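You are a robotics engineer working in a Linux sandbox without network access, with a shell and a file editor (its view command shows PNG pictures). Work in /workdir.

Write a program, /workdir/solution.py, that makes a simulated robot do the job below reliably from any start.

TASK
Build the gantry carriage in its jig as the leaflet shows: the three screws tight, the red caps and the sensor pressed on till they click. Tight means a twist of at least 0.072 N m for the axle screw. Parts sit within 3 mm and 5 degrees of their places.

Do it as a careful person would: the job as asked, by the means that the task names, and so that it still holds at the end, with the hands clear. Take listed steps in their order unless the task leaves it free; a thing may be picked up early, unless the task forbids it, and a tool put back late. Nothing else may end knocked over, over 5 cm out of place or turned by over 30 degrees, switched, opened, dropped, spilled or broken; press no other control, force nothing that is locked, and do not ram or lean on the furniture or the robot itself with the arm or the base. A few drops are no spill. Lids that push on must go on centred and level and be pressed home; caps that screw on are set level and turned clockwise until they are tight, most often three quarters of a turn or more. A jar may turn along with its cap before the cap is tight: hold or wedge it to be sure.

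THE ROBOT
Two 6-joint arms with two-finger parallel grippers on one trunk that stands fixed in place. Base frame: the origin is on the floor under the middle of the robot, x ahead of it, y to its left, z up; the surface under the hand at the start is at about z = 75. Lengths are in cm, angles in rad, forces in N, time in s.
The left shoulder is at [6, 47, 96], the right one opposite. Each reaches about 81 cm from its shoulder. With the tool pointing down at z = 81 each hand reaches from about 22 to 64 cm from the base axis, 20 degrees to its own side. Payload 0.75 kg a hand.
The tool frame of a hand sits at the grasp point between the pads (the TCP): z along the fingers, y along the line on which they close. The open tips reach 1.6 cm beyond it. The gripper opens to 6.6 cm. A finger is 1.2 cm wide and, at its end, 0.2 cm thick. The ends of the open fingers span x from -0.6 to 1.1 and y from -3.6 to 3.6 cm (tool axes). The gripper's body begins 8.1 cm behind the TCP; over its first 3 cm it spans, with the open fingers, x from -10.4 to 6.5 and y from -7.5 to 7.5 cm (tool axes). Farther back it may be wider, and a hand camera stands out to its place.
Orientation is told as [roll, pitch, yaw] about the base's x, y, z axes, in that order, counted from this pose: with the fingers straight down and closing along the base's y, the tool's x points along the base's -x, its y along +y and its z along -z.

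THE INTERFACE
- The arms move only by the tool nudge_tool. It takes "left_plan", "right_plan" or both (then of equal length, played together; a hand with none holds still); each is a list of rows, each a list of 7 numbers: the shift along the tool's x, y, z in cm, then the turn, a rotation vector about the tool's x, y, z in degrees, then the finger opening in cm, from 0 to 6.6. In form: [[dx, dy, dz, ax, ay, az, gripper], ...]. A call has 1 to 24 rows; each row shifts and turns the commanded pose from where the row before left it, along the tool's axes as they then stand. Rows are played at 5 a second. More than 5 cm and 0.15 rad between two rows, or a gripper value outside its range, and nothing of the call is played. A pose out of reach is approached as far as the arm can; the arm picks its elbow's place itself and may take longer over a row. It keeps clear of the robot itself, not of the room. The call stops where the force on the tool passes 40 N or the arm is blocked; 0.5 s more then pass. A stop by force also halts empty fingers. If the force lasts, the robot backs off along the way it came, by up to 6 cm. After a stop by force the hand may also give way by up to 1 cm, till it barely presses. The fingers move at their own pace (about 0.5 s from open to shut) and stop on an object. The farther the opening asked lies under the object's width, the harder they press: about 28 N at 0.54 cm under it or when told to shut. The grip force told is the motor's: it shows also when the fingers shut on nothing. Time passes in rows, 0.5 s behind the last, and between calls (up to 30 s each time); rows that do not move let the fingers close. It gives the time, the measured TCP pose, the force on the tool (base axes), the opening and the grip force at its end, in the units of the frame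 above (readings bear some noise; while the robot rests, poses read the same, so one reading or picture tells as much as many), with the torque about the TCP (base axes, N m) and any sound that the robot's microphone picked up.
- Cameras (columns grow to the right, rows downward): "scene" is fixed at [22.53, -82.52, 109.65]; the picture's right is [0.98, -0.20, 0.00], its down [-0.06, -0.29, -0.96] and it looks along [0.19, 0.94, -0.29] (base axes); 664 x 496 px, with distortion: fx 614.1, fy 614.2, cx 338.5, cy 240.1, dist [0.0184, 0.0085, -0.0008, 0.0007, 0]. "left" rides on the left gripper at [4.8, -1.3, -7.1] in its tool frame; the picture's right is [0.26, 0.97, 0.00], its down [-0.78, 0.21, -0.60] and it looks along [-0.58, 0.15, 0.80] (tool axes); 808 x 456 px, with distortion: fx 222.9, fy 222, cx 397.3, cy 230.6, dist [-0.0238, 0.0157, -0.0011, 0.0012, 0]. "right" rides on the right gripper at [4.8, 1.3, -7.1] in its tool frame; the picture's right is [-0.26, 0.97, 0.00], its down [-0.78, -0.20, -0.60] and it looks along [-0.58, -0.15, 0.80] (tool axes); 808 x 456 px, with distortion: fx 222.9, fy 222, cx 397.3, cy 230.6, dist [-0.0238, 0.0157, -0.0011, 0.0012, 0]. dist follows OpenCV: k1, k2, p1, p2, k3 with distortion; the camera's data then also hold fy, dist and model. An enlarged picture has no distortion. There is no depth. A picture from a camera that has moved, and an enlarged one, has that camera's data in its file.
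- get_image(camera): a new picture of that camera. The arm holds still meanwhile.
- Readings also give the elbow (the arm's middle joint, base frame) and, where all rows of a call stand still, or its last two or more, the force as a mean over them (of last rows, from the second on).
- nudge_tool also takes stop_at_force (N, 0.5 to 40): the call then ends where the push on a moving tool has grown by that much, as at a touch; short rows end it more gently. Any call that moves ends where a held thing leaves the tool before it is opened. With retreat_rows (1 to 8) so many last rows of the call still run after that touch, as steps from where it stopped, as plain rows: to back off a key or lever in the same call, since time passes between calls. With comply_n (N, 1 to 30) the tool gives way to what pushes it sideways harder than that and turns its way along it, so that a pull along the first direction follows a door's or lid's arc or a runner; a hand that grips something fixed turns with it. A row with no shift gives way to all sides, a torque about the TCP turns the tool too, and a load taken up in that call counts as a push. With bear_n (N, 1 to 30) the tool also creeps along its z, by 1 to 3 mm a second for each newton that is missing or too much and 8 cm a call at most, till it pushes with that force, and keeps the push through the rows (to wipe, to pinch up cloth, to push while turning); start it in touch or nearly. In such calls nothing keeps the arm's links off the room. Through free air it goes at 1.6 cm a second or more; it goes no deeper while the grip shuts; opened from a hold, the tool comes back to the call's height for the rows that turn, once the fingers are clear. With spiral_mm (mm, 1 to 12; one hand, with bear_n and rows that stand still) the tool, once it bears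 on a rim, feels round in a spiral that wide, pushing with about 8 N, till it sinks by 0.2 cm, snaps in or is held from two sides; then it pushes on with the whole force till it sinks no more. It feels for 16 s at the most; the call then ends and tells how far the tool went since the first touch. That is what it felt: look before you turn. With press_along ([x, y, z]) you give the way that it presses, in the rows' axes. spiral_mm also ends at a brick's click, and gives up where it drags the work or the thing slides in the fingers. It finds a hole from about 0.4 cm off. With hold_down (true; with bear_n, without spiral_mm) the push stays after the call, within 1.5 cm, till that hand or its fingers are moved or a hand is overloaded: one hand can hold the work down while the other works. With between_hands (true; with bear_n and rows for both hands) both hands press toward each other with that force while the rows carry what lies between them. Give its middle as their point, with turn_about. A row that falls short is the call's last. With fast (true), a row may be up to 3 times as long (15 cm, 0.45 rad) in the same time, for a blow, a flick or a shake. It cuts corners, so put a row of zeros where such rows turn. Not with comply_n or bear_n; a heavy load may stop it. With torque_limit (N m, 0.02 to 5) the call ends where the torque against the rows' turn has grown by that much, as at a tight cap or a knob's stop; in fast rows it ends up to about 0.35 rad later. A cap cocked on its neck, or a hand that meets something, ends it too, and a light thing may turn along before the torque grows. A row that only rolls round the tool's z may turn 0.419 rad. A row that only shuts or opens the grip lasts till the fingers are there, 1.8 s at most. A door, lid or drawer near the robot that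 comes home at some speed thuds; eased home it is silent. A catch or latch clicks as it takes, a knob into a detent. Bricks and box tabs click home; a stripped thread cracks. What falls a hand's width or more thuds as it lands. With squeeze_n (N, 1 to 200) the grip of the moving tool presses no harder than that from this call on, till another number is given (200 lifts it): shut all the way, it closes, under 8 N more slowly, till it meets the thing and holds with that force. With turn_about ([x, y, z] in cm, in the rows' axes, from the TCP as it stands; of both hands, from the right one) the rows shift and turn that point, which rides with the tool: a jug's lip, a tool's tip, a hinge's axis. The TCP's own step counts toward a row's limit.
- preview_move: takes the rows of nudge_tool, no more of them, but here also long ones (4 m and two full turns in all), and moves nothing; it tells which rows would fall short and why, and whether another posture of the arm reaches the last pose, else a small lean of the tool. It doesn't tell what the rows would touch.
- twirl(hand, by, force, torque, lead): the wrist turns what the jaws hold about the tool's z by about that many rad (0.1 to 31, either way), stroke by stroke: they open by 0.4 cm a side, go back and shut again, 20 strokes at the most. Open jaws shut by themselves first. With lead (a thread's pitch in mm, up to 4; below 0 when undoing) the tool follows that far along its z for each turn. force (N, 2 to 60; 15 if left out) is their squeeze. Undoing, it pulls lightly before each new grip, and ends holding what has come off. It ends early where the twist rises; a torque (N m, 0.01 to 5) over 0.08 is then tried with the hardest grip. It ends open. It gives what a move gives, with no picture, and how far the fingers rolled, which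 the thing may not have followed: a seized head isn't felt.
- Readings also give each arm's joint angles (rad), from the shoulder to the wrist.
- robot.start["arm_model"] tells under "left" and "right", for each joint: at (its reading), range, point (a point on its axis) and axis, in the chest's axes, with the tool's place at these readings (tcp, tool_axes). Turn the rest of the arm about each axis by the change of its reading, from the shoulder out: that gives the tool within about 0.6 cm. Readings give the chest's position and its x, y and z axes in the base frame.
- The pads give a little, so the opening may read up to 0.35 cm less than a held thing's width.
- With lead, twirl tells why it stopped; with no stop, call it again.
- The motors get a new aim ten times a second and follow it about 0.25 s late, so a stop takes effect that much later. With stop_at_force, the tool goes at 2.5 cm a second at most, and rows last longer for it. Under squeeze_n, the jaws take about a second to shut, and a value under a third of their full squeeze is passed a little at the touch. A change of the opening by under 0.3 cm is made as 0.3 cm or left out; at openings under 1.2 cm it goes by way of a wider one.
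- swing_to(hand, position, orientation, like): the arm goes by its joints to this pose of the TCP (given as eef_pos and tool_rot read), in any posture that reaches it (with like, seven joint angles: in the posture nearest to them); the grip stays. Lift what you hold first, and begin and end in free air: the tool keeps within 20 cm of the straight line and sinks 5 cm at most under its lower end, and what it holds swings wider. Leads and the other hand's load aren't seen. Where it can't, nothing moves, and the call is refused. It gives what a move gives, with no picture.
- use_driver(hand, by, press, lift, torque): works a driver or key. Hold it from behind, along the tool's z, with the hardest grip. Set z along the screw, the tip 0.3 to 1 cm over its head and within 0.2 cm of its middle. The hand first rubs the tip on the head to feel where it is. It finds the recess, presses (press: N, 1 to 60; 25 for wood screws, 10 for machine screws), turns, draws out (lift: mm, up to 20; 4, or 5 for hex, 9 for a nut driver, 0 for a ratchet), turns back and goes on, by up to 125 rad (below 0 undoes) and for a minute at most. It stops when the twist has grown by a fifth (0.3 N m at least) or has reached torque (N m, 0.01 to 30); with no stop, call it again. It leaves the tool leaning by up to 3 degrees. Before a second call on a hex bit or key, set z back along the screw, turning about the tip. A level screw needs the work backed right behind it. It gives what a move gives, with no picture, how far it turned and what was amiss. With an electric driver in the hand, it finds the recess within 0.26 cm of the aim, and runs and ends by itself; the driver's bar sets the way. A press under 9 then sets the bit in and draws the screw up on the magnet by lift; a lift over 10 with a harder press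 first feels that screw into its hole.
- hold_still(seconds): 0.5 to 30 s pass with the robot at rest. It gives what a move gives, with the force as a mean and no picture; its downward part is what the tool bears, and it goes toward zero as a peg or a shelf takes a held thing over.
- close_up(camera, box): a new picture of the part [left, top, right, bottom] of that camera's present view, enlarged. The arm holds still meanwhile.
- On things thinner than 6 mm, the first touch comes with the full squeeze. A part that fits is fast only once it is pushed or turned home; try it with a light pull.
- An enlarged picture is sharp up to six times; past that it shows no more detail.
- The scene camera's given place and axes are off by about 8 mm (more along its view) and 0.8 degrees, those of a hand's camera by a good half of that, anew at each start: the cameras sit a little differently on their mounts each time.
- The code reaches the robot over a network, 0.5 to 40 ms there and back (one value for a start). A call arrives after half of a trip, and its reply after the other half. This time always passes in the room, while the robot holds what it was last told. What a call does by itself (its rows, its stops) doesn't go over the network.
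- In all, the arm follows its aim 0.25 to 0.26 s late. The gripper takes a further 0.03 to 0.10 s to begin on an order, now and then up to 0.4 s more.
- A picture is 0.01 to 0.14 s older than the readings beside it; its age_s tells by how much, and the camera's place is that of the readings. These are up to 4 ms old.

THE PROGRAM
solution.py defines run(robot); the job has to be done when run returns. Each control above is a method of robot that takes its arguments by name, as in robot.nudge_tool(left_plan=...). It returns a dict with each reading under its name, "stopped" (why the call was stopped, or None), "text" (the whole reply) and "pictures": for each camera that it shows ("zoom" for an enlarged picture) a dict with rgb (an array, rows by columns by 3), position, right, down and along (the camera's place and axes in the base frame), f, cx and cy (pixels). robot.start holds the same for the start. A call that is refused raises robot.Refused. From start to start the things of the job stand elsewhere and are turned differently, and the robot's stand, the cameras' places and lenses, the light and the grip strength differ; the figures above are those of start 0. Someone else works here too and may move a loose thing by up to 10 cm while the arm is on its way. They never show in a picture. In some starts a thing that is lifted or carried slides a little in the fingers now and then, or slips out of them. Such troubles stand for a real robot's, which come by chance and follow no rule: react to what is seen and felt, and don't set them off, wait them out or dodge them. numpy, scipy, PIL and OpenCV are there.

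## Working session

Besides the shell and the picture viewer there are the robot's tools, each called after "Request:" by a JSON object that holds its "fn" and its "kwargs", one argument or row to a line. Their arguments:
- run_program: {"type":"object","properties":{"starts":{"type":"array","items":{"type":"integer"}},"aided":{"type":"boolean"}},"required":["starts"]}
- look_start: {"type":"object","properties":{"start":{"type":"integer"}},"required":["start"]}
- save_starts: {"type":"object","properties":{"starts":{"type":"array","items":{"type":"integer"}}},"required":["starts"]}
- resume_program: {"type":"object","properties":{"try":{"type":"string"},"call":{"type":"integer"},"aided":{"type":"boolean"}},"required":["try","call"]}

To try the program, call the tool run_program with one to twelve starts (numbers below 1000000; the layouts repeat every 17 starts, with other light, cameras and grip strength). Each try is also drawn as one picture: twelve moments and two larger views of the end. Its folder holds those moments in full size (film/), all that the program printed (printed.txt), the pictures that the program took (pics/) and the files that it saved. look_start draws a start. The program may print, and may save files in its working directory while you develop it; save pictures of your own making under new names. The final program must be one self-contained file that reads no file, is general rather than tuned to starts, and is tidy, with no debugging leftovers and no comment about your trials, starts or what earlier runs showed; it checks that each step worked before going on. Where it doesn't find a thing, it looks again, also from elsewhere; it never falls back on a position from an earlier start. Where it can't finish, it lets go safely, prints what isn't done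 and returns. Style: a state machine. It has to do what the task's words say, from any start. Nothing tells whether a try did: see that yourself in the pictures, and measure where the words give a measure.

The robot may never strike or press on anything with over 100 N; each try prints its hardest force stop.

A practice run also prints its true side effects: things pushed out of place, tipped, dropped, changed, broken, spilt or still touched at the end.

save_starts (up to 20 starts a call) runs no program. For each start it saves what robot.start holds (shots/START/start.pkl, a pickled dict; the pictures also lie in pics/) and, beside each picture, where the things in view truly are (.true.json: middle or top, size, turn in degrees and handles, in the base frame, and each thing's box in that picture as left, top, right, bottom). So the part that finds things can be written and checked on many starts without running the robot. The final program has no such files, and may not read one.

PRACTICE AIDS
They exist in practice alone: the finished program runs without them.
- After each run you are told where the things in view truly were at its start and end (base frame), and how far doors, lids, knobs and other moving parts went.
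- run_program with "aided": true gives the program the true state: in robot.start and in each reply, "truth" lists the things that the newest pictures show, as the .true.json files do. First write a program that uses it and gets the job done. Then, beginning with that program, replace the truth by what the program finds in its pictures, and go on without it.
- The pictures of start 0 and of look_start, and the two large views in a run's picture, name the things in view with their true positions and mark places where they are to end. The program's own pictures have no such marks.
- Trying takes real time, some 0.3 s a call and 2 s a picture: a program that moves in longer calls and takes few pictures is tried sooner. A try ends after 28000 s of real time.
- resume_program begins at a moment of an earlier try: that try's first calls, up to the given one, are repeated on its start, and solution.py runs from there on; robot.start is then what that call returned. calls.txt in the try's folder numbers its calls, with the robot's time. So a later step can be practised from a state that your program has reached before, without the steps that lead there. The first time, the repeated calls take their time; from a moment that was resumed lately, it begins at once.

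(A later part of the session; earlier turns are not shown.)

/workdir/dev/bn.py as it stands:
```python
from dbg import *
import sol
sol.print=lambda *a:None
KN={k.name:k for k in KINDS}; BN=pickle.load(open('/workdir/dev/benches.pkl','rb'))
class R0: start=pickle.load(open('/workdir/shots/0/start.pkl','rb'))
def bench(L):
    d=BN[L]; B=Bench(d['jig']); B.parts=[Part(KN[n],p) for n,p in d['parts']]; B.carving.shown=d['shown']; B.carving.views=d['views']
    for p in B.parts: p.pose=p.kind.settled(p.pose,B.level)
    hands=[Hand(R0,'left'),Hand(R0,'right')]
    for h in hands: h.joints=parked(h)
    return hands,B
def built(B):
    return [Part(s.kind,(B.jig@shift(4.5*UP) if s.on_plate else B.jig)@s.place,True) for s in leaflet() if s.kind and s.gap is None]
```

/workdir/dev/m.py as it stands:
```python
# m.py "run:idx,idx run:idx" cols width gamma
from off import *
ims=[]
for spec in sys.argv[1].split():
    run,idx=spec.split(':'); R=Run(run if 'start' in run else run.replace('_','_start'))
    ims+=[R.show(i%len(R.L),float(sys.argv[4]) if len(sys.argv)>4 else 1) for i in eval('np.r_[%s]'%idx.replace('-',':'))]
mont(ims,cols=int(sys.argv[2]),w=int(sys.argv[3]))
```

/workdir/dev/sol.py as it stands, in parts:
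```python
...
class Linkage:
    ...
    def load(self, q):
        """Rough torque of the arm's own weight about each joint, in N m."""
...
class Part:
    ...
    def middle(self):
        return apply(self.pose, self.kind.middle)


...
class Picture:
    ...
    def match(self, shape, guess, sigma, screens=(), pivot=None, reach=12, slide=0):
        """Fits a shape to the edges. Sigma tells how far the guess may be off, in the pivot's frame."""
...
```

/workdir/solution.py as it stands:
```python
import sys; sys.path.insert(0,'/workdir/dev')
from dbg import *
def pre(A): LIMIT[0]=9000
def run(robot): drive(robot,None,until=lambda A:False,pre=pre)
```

View /workdir/v/a.png

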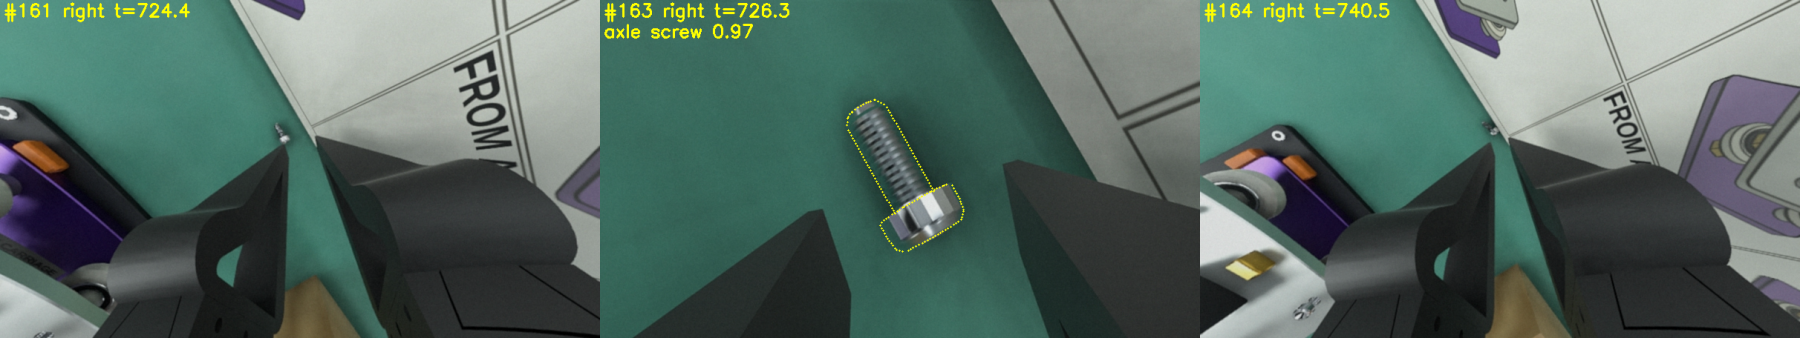

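View /workdir/runs/063_start220/film.png

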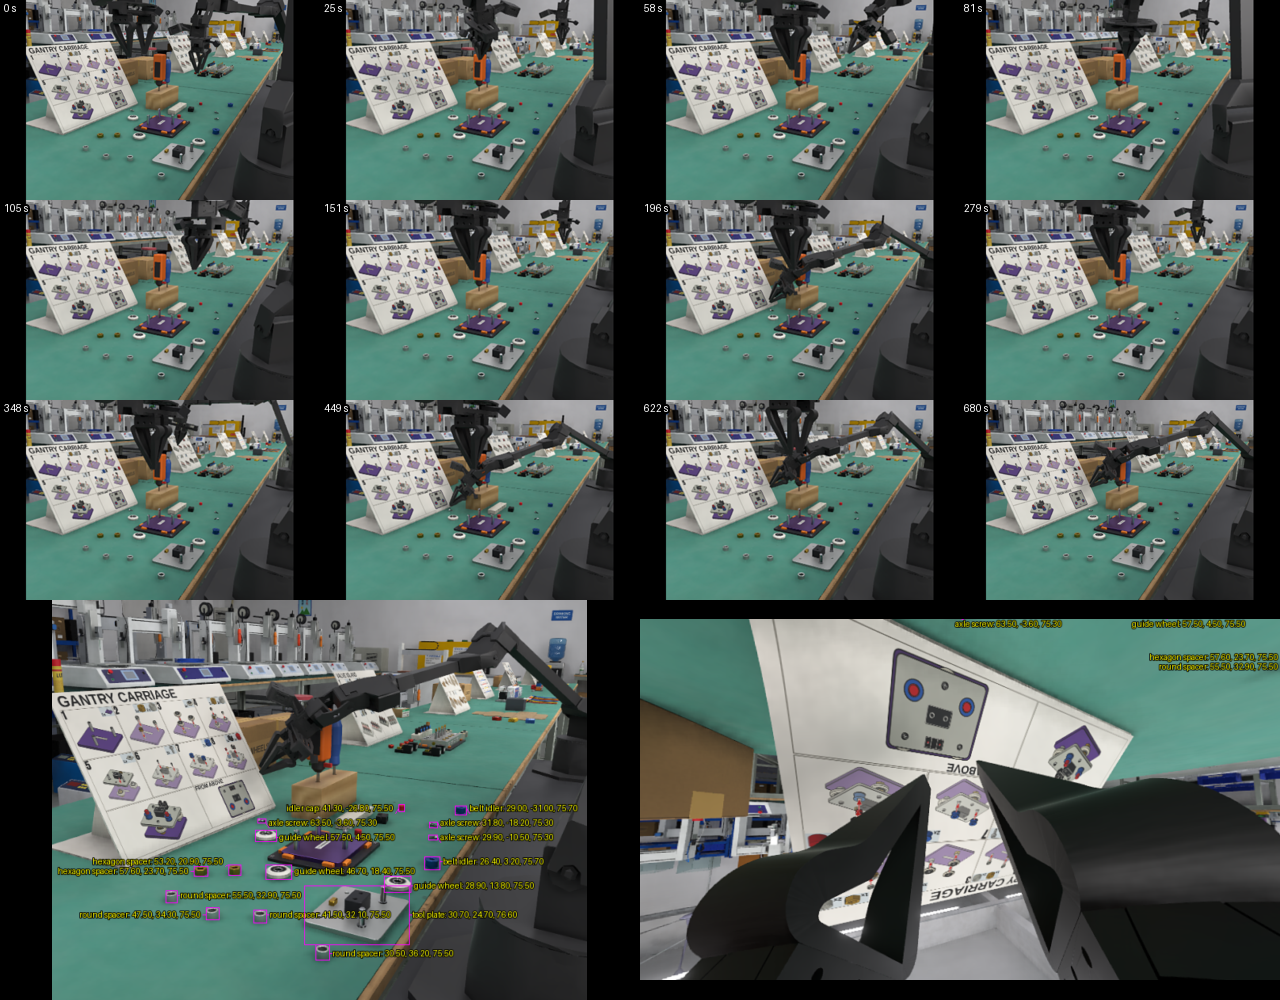

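```bash
cd /workdir/dev; cat > t72.py <<'EOF'
import re,glob,sys,numpy as np
rows=[]
for d in sorted(sum((glob.glob('/workdir/runs/%s_*'%b) for b in sys.argv[1:]),[])):
    cur=None; last=None
    for l in open(d+'/log.txt'):
        if m:=re.match(r'\s+move (\w+) (.*?) (RELAY|FIT|DRAG) (rough)? ?(\S+) .*tilts \[(\d+)',l):
            cur=dict(run=d[-12:].replace('start',''),rough=bool(m[4]),tilt=int(m[6]),res='ok',held='') if 'screw' in m[2] else None
        if not cur: continue
        if m:=re.match(r'\s+step \[(.*?)\] \[.*?\] (\S+)',l):
            if 'grip' not in cur: last=(float(m[1].split()[2]),m[2]); 
            if m[2] not in('None','0','5') and 'grip' not in cur: cur['roll']=(float(m[2])-1)/8
        if m:=re.match(r'\s+felt (\S+)',l): cur['felt']=float(m[1])
        if m:=re.match(r'\s+gripped (\S+) \[(.*)\]',l):
            if 'grip' not in cur: cur['grip']=float(m[1]); cur['miss']=m[2]; cur['last']=last; rows.append(cur)
        if (m:=re.match(r'\s+held (\S+) \[(.*?)\]',l)) and not cur['held']: cur['held']=m[2]
        if 'left the tool' in l or 'slipped' in l: cur['res']='SLIP'
        if 'does not sit' in l: cur['res']='SIT'
        if l.startswith('STEP_DONE'): cur=None
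import collections
for r in sorted(rows,key=lambda r:r['grip']):
    if r['grip']<0.765 or r['res']!='ok' or r['grip']>0.83: print(r['run'],'R' if r['rough'] else ' ',r['tilt'],'roll %.2f'%r.get('roll',0),'felt',r.get('felt'),'grip',r['grip'],r['res'],'last',r['last'][0],'|',' '.join(r['miss'].split()),'|',' '.join(r['held'].split()))
print(len(rows),sorted(collections.Counter(r['grip'] for r in rows).items()))
EOF
python3 t72.py 061 063
```

```text
061_170   43 roll 0.00 felt 0.07 grip 0.0 ok last -0.47 | -1.77 2.04 0.1 | 
061_172   53 roll 0.00 felt 0.1 grip 0.0 ok last -0.44 | -0.84 -0.33 -0.05 | 
061_174 R 6 roll 0.00 felt 0.83 grip 0.0 ok last -4.39 | -2.23 -0.77 -1.35 | 
061_177   43 roll 0.00 felt 0.07 grip 0.0 ok last -1.37 | -1.4 0.77 -0.26 | 
061_178   28 roll 0.00 felt 0.01 grip 0.0 ok last -4.54 | -1.77 3.42 -4.66 | 
061_178   48 roll 0.00 felt 0.03 grip 0.0 ok last -0.76 | -1.76 1.66 -0.24 | 
061_179   23 roll 0.00 felt 0.48 grip 0.0 ok last 0.08 | -1.91 -0.25 -2.15 | 
063_191 R 15 roll 0.00 felt 0.65 grip 0.0 ok last -2.0 | 2.37 1.61 6.43 | 
063_196 R 22 roll 0.21 felt 0.24 grip 0.0 ok last -0.33 | -2.99 -0.54 -2.94 | 
063_220 R 49 roll 0.21 felt 0.64 grip 0.0 ok last -2.96 | -2.33 -4.57 -1.69 | 
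063_220 R 45 roll 0.00 felt 1.13 grip 0.0 ok last -3.19 | -0.48 -6.24 -7.54 | 
063_220 R 45 roll 0.00 felt 1.18 grip 0.0 ok last -1.92 | 0.49 -5.52 -6.45 | 
063_220 R 49 roll 0.21 felt 0.61 grip 0.0 ok last -2.93 | -2.15 -4.47 -1.43 | 
063_220 R 52 roll 0.41 felt 0.06 grip 0.22 ok last -0.87 | -2.1 -0.46 2.97 | 
063_203 R 52 roll 0.41 felt 0.1 grip 0.26 ok last -0.35 | -0.46 -0.69 2.93 | 
063_203 R 52 roll 0.41 felt 0.07 grip 0.26 ok last -0.24 | -2.91 -0.79 2.55 | 
063_220 R 43 roll 0.21 felt 0.14 grip 0.26 ok last -0.49 | -2.69 -1.16 2.7 | 
063_186 R 52 roll 0.41 felt 0.09 grip 0.27 ok last -0.86 | -3.38 -0.69 1.66 | 
061_176 R 41 roll 0.00 felt -0.14 grip 0.71 SLIP last -1.29 | 0.06 -1.08 0.46 | 
063_196 R 24 roll 0.21 felt 0.14 grip 0.72 SLIP last -1.66 | -1.64 -0.01 -0.03 | 
061_174   43 roll 0.00 felt 0.03 grip 0.73 ok last -0.69 | -1.71 0.24 -0.36 | 0.6 -0.16 0.66
061_172   48 roll 0.00 felt 0.05 grip 0.74 ok last -0.37 | 0.2 -0.93 0.03 | 0.25 -0.62 1.61
061_174   43 roll 0.00 felt 0.12 grip 0.75 ok last -0.58 | -0.85 0.95 0. | 0.75 0.45 0.67
061_163   38 roll 0.00 felt 0.03 grip 0.76 ok last -0.57 | -2.77 0.31 0.1 | -0.82 0.03 0.77
061_163   40 roll 0.00 felt -0.07 grip 0.76 ok last -0.59 | 2.75 -2.16 -0.36 | -0.01 -0.87 0.06
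061_172   38 roll 0.00 felt 0.03 grip 0.76 ok last -1.04 | -0.15 0.26 0.16 | 0.06 0.09 0.17
063_189   38 roll 0.00 felt -0.03 grip 0.76 ok last -0.56 | -0.84 -0.12 0.22 | -0.23 -0.15 -0.04
063_189   43 roll 0.00 felt 0.05 grip 0.76 ok last -1.35 | 1.18 0.55 -0.25 | -0.21 -0.14 1.01
063_196 R 24 roll 0.21 felt 0.01 grip 0.76 ok last -0.7 | -0.16 0.19 1.19 | 
061_179 R 19 roll 0.00 felt 0.26 grip 0.78 SLIP last -0.26 | 2.75 -1.31 1.92 | 
061_179   38 roll 0.00 felt 0.0 grip 0.78 SLIP last -0.85 | -1.88 -0.2 -0.05 | -0.04 -0.33 -0.87
115 [(0.0, 13), (0.22, 1), (0.26, 3), (0.27, 1), (0.71, 1), (0.72, 1), (0.73, 1), (0.74, 1), (0.75, 1), (0.76, 6), (0.77, 4), (0.78, 41), (0.79, 27), (0.8, 12), (0.81, 1), (0.82, 1)]
```

```bash
cd /workdir/dev; cat hm.py | head -20; cat > t73.py <<'EOF'
from hm import *
import sys
run=sys.argv[1]; c=np.array(eval(sys.argv[2])); r=float(sys.argv[3]); last=None
for call in sorted(pickle.load(open(f'/workdir/runs/{run}/marks.pkl','rb'))):
    if call<int(sys.argv[4]) or call>int(sys.argv[5]): continue
    A=load(run,call); s=[(p.kind.name,p.middle[:2].round(2).tolist(),round(float(p.credit),2)) for p in A.bench.parts if norm(p.middle[:2]-c)<r]
    if s!=last: print(call,A.state.name,s)
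    last=s
EOF
python3 t73.py 063_start191 44.5,-5.5 3 0 400; python3 t73.py 063_start196 60,-9.5 3 570 1001; grep -n "^SEARCH\|^parts" ../runs/063_start196/log.txt; sed -n '125,131p;163,168p' ../runs/063_start191/log.txt
```

```text
# hm.py RUN CALL : height map with parts
from bn import *
from builtins import print
def hmap(B,marks=()):
    rel=Relief(B); H=np.zeros(rel.distances.shape[1:])
    for k,h in enumerate(rel.heights): H[rel.distances[k]<=0]=h
    im=cv2.applyColorMap(np.clip(np.sqrt(H)*52,0,255).astype('u1'),cv2.COLORMAP_TURBO)[::-1,::-1]
    im=cv2.resize(np.ascontiguousarray(im[30:290]),None,fx=3,fy=3,interpolation=0)
    for p in marks:
        c=(p[:2]-rel.CORNER)/rel.CELL; cv2.circle(im,(int(3*(H.shape[1]-c[1])),int(3*(H.shape[0]-c[0]-30))),2,(255,255,255),-1)
    return im
def nearest(run,call):
    M=pickle.load(open(f'/workdir/runs/{run}/marks.pkl','rb')); return max(k for k in M if k<=call)
if __name__=='__main__':
    A=load(sys.argv[1],nearest(sys.argv[1],int(sys.argv[2]))); B=A.bench
    print([(p.kind.name,p.middle.round(1).tolist(),round(p.credit,2)) for p in B.loose()])
    cv2.imwrite('/workdir/v/a.png',hmap(B))
142 APPROACH [('round spacer', [44.32, -5.77], 0.87), ('axle screw', [44.85, -4.91], 0.73)]
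154 SEARCH [('round spacer', [44.32, -5.77], 0.87)]
237 SEARCH [('axle screw', [44.81, -4.96], 0.72), ('axle screw', [43.7, -5.61], 0.5)]
333 APPROACH [('axle screw', [44.81, -5.04], 0.72), ('axle screw', [43.77, -5.75], 0.5)]
342 PICK [('axle screw', [44.98, -4.8], 0.72), ('axle screw', [43.77, -5.75], 0.5)]
362 APPROACH [('axle screw', [44.98, -4.8], 0.57), ('axle screw', [43.77, -5.75], 0.5), ('axle screw', [45.57, -3.84], 0.69)]
370 PICK [('axle screw', [45.75, -3.6], 0.57), ('axle screw', [45.51, -3.68], 0.69)]
391 APPROACH [('axle screw', [45.75, -3.6], 0.57)]
576 INSPECT [('axle screw', [59.43, -10.25], 0.95)]
586 PICK [('axle screw', [59.33, -10.17], 0.95)]
603 SEARCH []
790 APPROACH [('axle screw', [60.52, -9.54], 0.71)]
798 SEARCH []
984 APPROACH [('axle screw', [60.37, -9.46], 0.7)]
993 SEARCH []
83:parts [4, 2, 3, 1, 3, 2, 2, 1]
686:SEARCH call 603 t 740.5 w 907 
730:parts [0, 0, 0, 0, 0, 2, 2, 1]
734:SEARCH call 691 t 832.4 w 992 
813:parts [0, 0, 0, 0, 1, 2, 2, 1]
833:SEARCH call 798 t 941.6 w 1100 
880:parts [0, 0, 0, 0, 0, 2, 2, 1]
884:SEARCH call 887 t 1033.6 w 1177 
962:parts [0, 0, 0, 0, 1, 2, 2, 1]
982:SEARCH call 993 t 1142.8 w 1284 
      pic #70
      pic #71
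      pic #72
      pic #73
    identify round spacer 0.29 0.75 [44.67 -4.64 75.54] grey
    identify axle screw 0.85 0.84 [44.81 -4.75 75.43] grey
      pic #74
      pic #98
      pic #99
      pic #100
    identify round spacer 0.31 0.71 [44.23 -5.77 75.54] grey
    identify axle screw 0.06 0.55 [44.31 -6.45 75.43] grey
      pic #101
```

```bash
cd /workdir/dev; sed -n '/^APPROACH call 790/,/^SEARCH/p;/^APPROACH call 984/,/^SEARCH/p' ../runs/063_start196/log.txt | cut -c1-130; grep -B2 "^APPROACH call \(790\|984\)" ../runs/063_start196/log.txt | grep move; sed -n '126,200p' ../runs/063_start191/log.txt | grep -B2 "axle screw 0\.[6-9]" | cut -c1-100
```

```text
APPROACH call 790 t 924.9 w 1088 
      way [[29.0, -38.0, 103.0], [53.0, -9.0, 89.0], [60.0, -9.0, 80.0]] 3.5
      pic #240
      pic #241
    edges 0.83 [ 1.02 -1.98 -2.27]
    located 0.83 [-0.36  0.19 -2.27]
    edges 0.86 [ 1.24 -2.25 -3.43]
      step [-0.21  1.35  1.21] [ 0.37 -0.12  0.09] None [ 0.5 -0.1  2.8]
      pic #242
    edges 0.00 [0. 0. 0.]
    located 0.40 [-1.43  3.11  0.  ]
    edges 0.00 [0. 0. 0.]
      pic #243
NEXT_STEP call 798 t 941.6 w 1100 
PLAN call 798 t 941.6 w 1100 axle screw in the front post
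    no move for []
SEARCH call 798 t 941.6 w 1100 
APPROACH call 984 t 1125.5 w 1271 
      way [[34.0, -40.0, 106.0], [49.0, -19.0, 100.0], [60.0, -8.0, 80.0]] 3.5
      pic #318
      pic #319
    edges 0.77 [ 1.49 -0.72 -0.6 ]
    located 0.77 [ 1.85 -0.16 -0.6 ]
    edges 0.28 [-1.35 -0.6   0.75]
      step [0.89 0.85 1.54] [-0.41 -0.67  0.02] None [-6.8 -7.6  3.4]
      pic #320
    edges 0.17 [-1.21 -0.04  0.53]
    located -0.04 [ 5.75 11.92  0.  ]
    edges 0.12 [ 3.4  -0.31 -0.35]
      pic #321
NEXT_STEP call 993 t 1142.8 w 1284 
PLAN call 993 t 1142.8 w 1284 axle screw in the front post
    no move for []
SEARCH call 993 t 1142.8 w 1284 
    move right axle screw DRAG rough 20.7 [60.27 -8.8  75.31] [ 58.74 -12.49  75.31] tilts [36, 36]
    move right axle screw DRAG rough 19.7 [60.11 -8.73 75.31] [ 58.19 -13.35  75.31] tilts [54, 54]
      pic #73
    identify round spacer 0.29 0.75 [44.67 -4.64 75.54] grey
    identify axle screw 0.85 0.84 [44.81 -4.75 75.43] grey
--
      pic #87
      pic #88
    identify axle screw 0.64 0.79 [43.49 -5.75 75.43] grey
```

```bash
cd /workdir/dev; python3 m.py "063_196:232,240,241,242,319,320 063_191:71,73,87,88,100" 4 450; sed -n '/^SEARCH call 154/,/pic #88/p' ../runs/063_start191/log.txt | grep -v way | tr '\n' ' ' | sed 's/ \+/ /g' | cut -c1-1200
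```

```text
SEARCH call 154 t 159.1 w 202 pic #68 pic #69 pic #70 pic #71 pic #72 pic #73 identify round spacer 0.29 0.75 [44.67 -4.64 75.54] grey identify axle screw 0.85 0.84 [44.81 -4.75 75.43] grey pic #74 pic #75 identify idler cap 1.00 0.89 [57.26 1.12 75.59] red pic #76 pic #77 pic #78 pic #79 pic #80 pic #81 pic #82 pic #83 pic #84 pic #85 pic #86 pic #87 pic #88 
```

View /workdir/v/a.png

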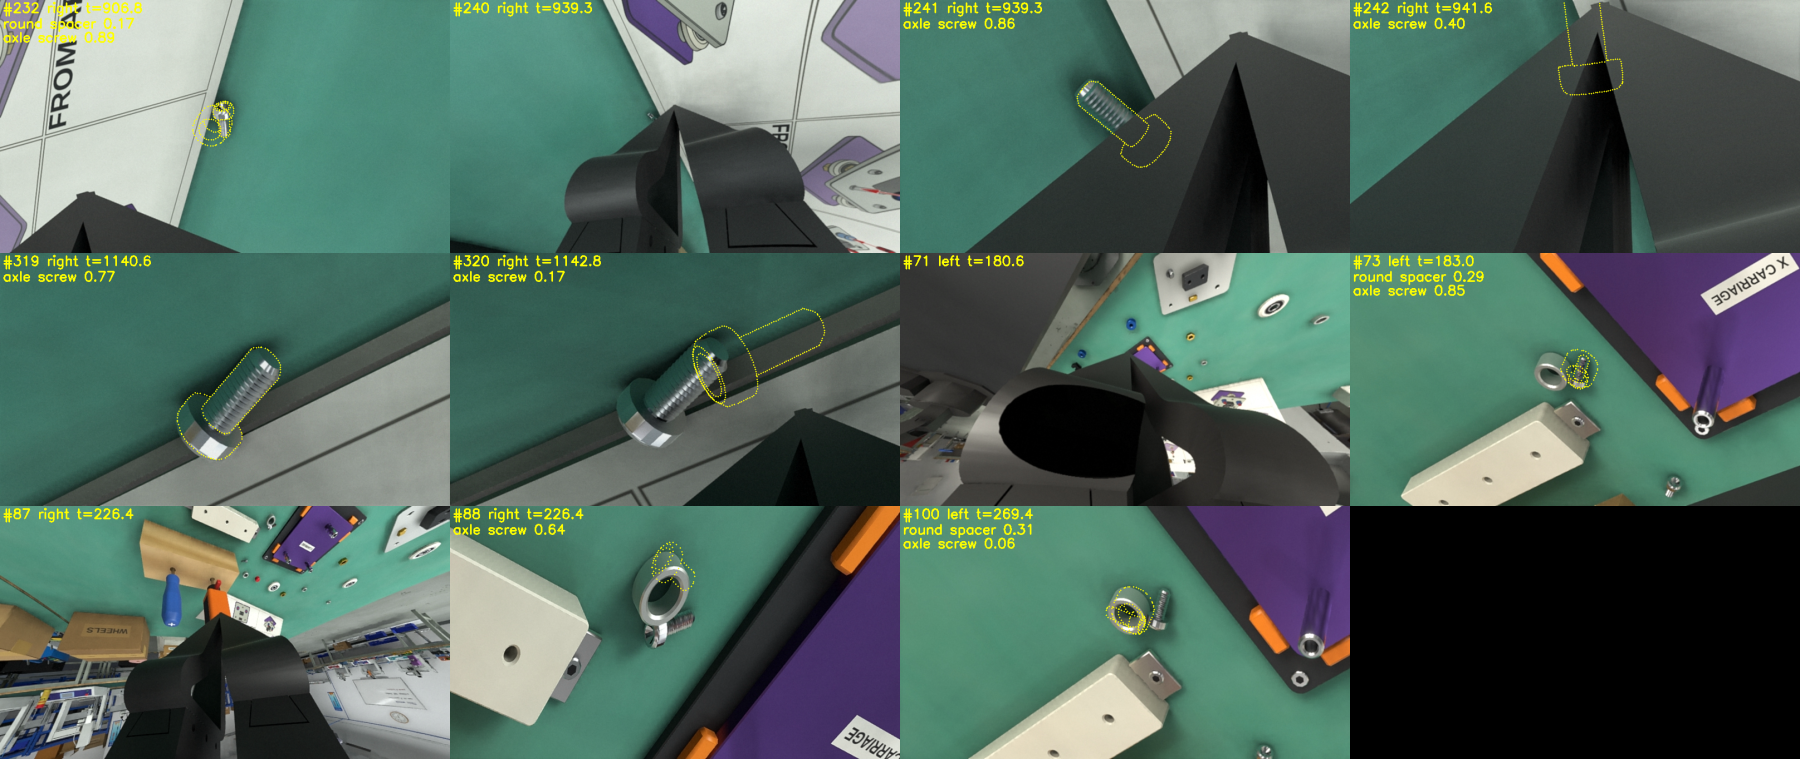

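```bash
cd /workdir; ls dev dev/src; wc -l dev/src/*; cat dev/ed.py; cat dev/rs; cat dev/build.py
```

```text
dev:
__pycache__
an1.py
an2.py
an3.py
an4.py
an5.py
an6.py
bench.py
benches.pkl
bn.py
build.py
calib0.py
dbg.py
ed.py
edge.py
final_062.py
fix.py
geo.py
geo2.py
geo3.py
geo4.py
geo5.py
geo6.py
hm.py
img
kin.py
lg
m.py
m1.txt
m2.txt
mock.py
mont.py
off.py
p.py
p1.py
p10.py
p11.py
p12.py
p13.py
p14.py
p2.py
p20.py
p21.py
p22.py
p23.py
p3.py
p4.py
p5.py
p6.py
p7.py
p8.py
p9.py
plotq.py
reb.py
rect.py
rs
sc.py
sol.py
src
src_bak_0500
src_bak_051
src_bak_053
src_bak_057
src_bak_060
src_bak_061
src_bak_062
st.py
st2.py
t1.py
t10.py
t11.py
t12.py
t13.py
t14.py
t15.py
t16.py
t17.py
t18.py
t19.py
t2.py
t20.py
t21.py
t22.py
t23.py
t24.py
t25.py
t3.py
t30.py
t31.py
t32.py
t33.py
t34.py
t35.py
t36.py
t37.py
t38.py
t39.py
t4.py
t40.py
t41.py
t42.py
t43.py
t44.py
t45.py
t5.py
t50.py
t51.py
t52.py
t53.py
t54.py
t55.py
t56.py
t57.py
t58.py
t59.py
t6.py
t60.py
t61.py
t62.py
t63.py
t64.py
t65.py
t66.py
t67.py
t68.py
t69.py
t7.py
t70.py
t71.py
t72.py
t73.py
t8.py
t9.py
topdown.py
u1.py
u2.py
u3.py
u4.py
u5.py
u6.py
u7.py
u8.py
v1.py
v2.py
v3.py
v4.py
why.py
x0.pkl
x1.py
x2.py
x3.py
x4.py

dev/src:
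10_geometry.py
20_shapes.py
25_kinds.py
30_pictures.py
40_hand.py
50_calibration.py
60_bench.py
65_room.py
70_plan.py
80_survey.py
85_steps.py
90_assembly.py
   183 dev/src/10_geometry.py
   182 dev/src/20_shapes.py
   100 dev/src/25_kinds.py
   278 dev/src/30_pictures.py
   219 dev/src/40_hand.py
    59 dev/src/50_calibration.py
   166 dev/src/60_bench.py
    97 dev/src/65_room.py
   201 dev/src/70_plan.py
    84 dev/src/80_survey.py
    70 dev/src/85_steps.py
   649 dev/src/90_assembly.py
  2288 total
# tiny patch helper: ed('20', old, new)
import glob
def ed(n,old,new,count=1):
    p=glob.glob(f'/workdir/dev/src/{n}*.py')[0]; s=open(p).read()
    assert old in s,('NOT FOUND',n,old[:70])
    open(p,'w').write(s.replace(old,new,count) if count else s.replace(old,new))
def cut(n,start,end,new):
    p=glob.glob(f'/workdir/dev/src/{n}*.py')[0]; s=open(p).read()
    a=s.index(start); b=s.index(end,a+1) if end else len(s)
    open(p,'w').write(s[:a]+new+s[b:])
#!/bin/bash
# rs RUN CALL 'until-expression' 'statement run first'
cd /workdir; python3 dev/build.py
if [ "$1" = 0 ]; then R=None; else R="('$1',$2)"; fi
cat > solution.py <<EOT
import sys; sys.path.insert(0,'/workdir/dev')
from dbg import *
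def pre(A): ${4:-pass}
def run(robot): drive(robot,$R,until=lambda A:${3:-False},pre=pre)
EOT
import glob,sys
s=''.join(open(f).read() for f in sorted(glob.glob('/workdir/dev/src/*.py'))).rstrip()+'\n'
open('/workdir/dev/sol.py','w').write(s)
if 'final' in sys.argv:
    open('/workdir/solution.py','w').write(''.join(l for l in s.splitlines(True) if not l.rstrip().endswith('# DEV')))
```

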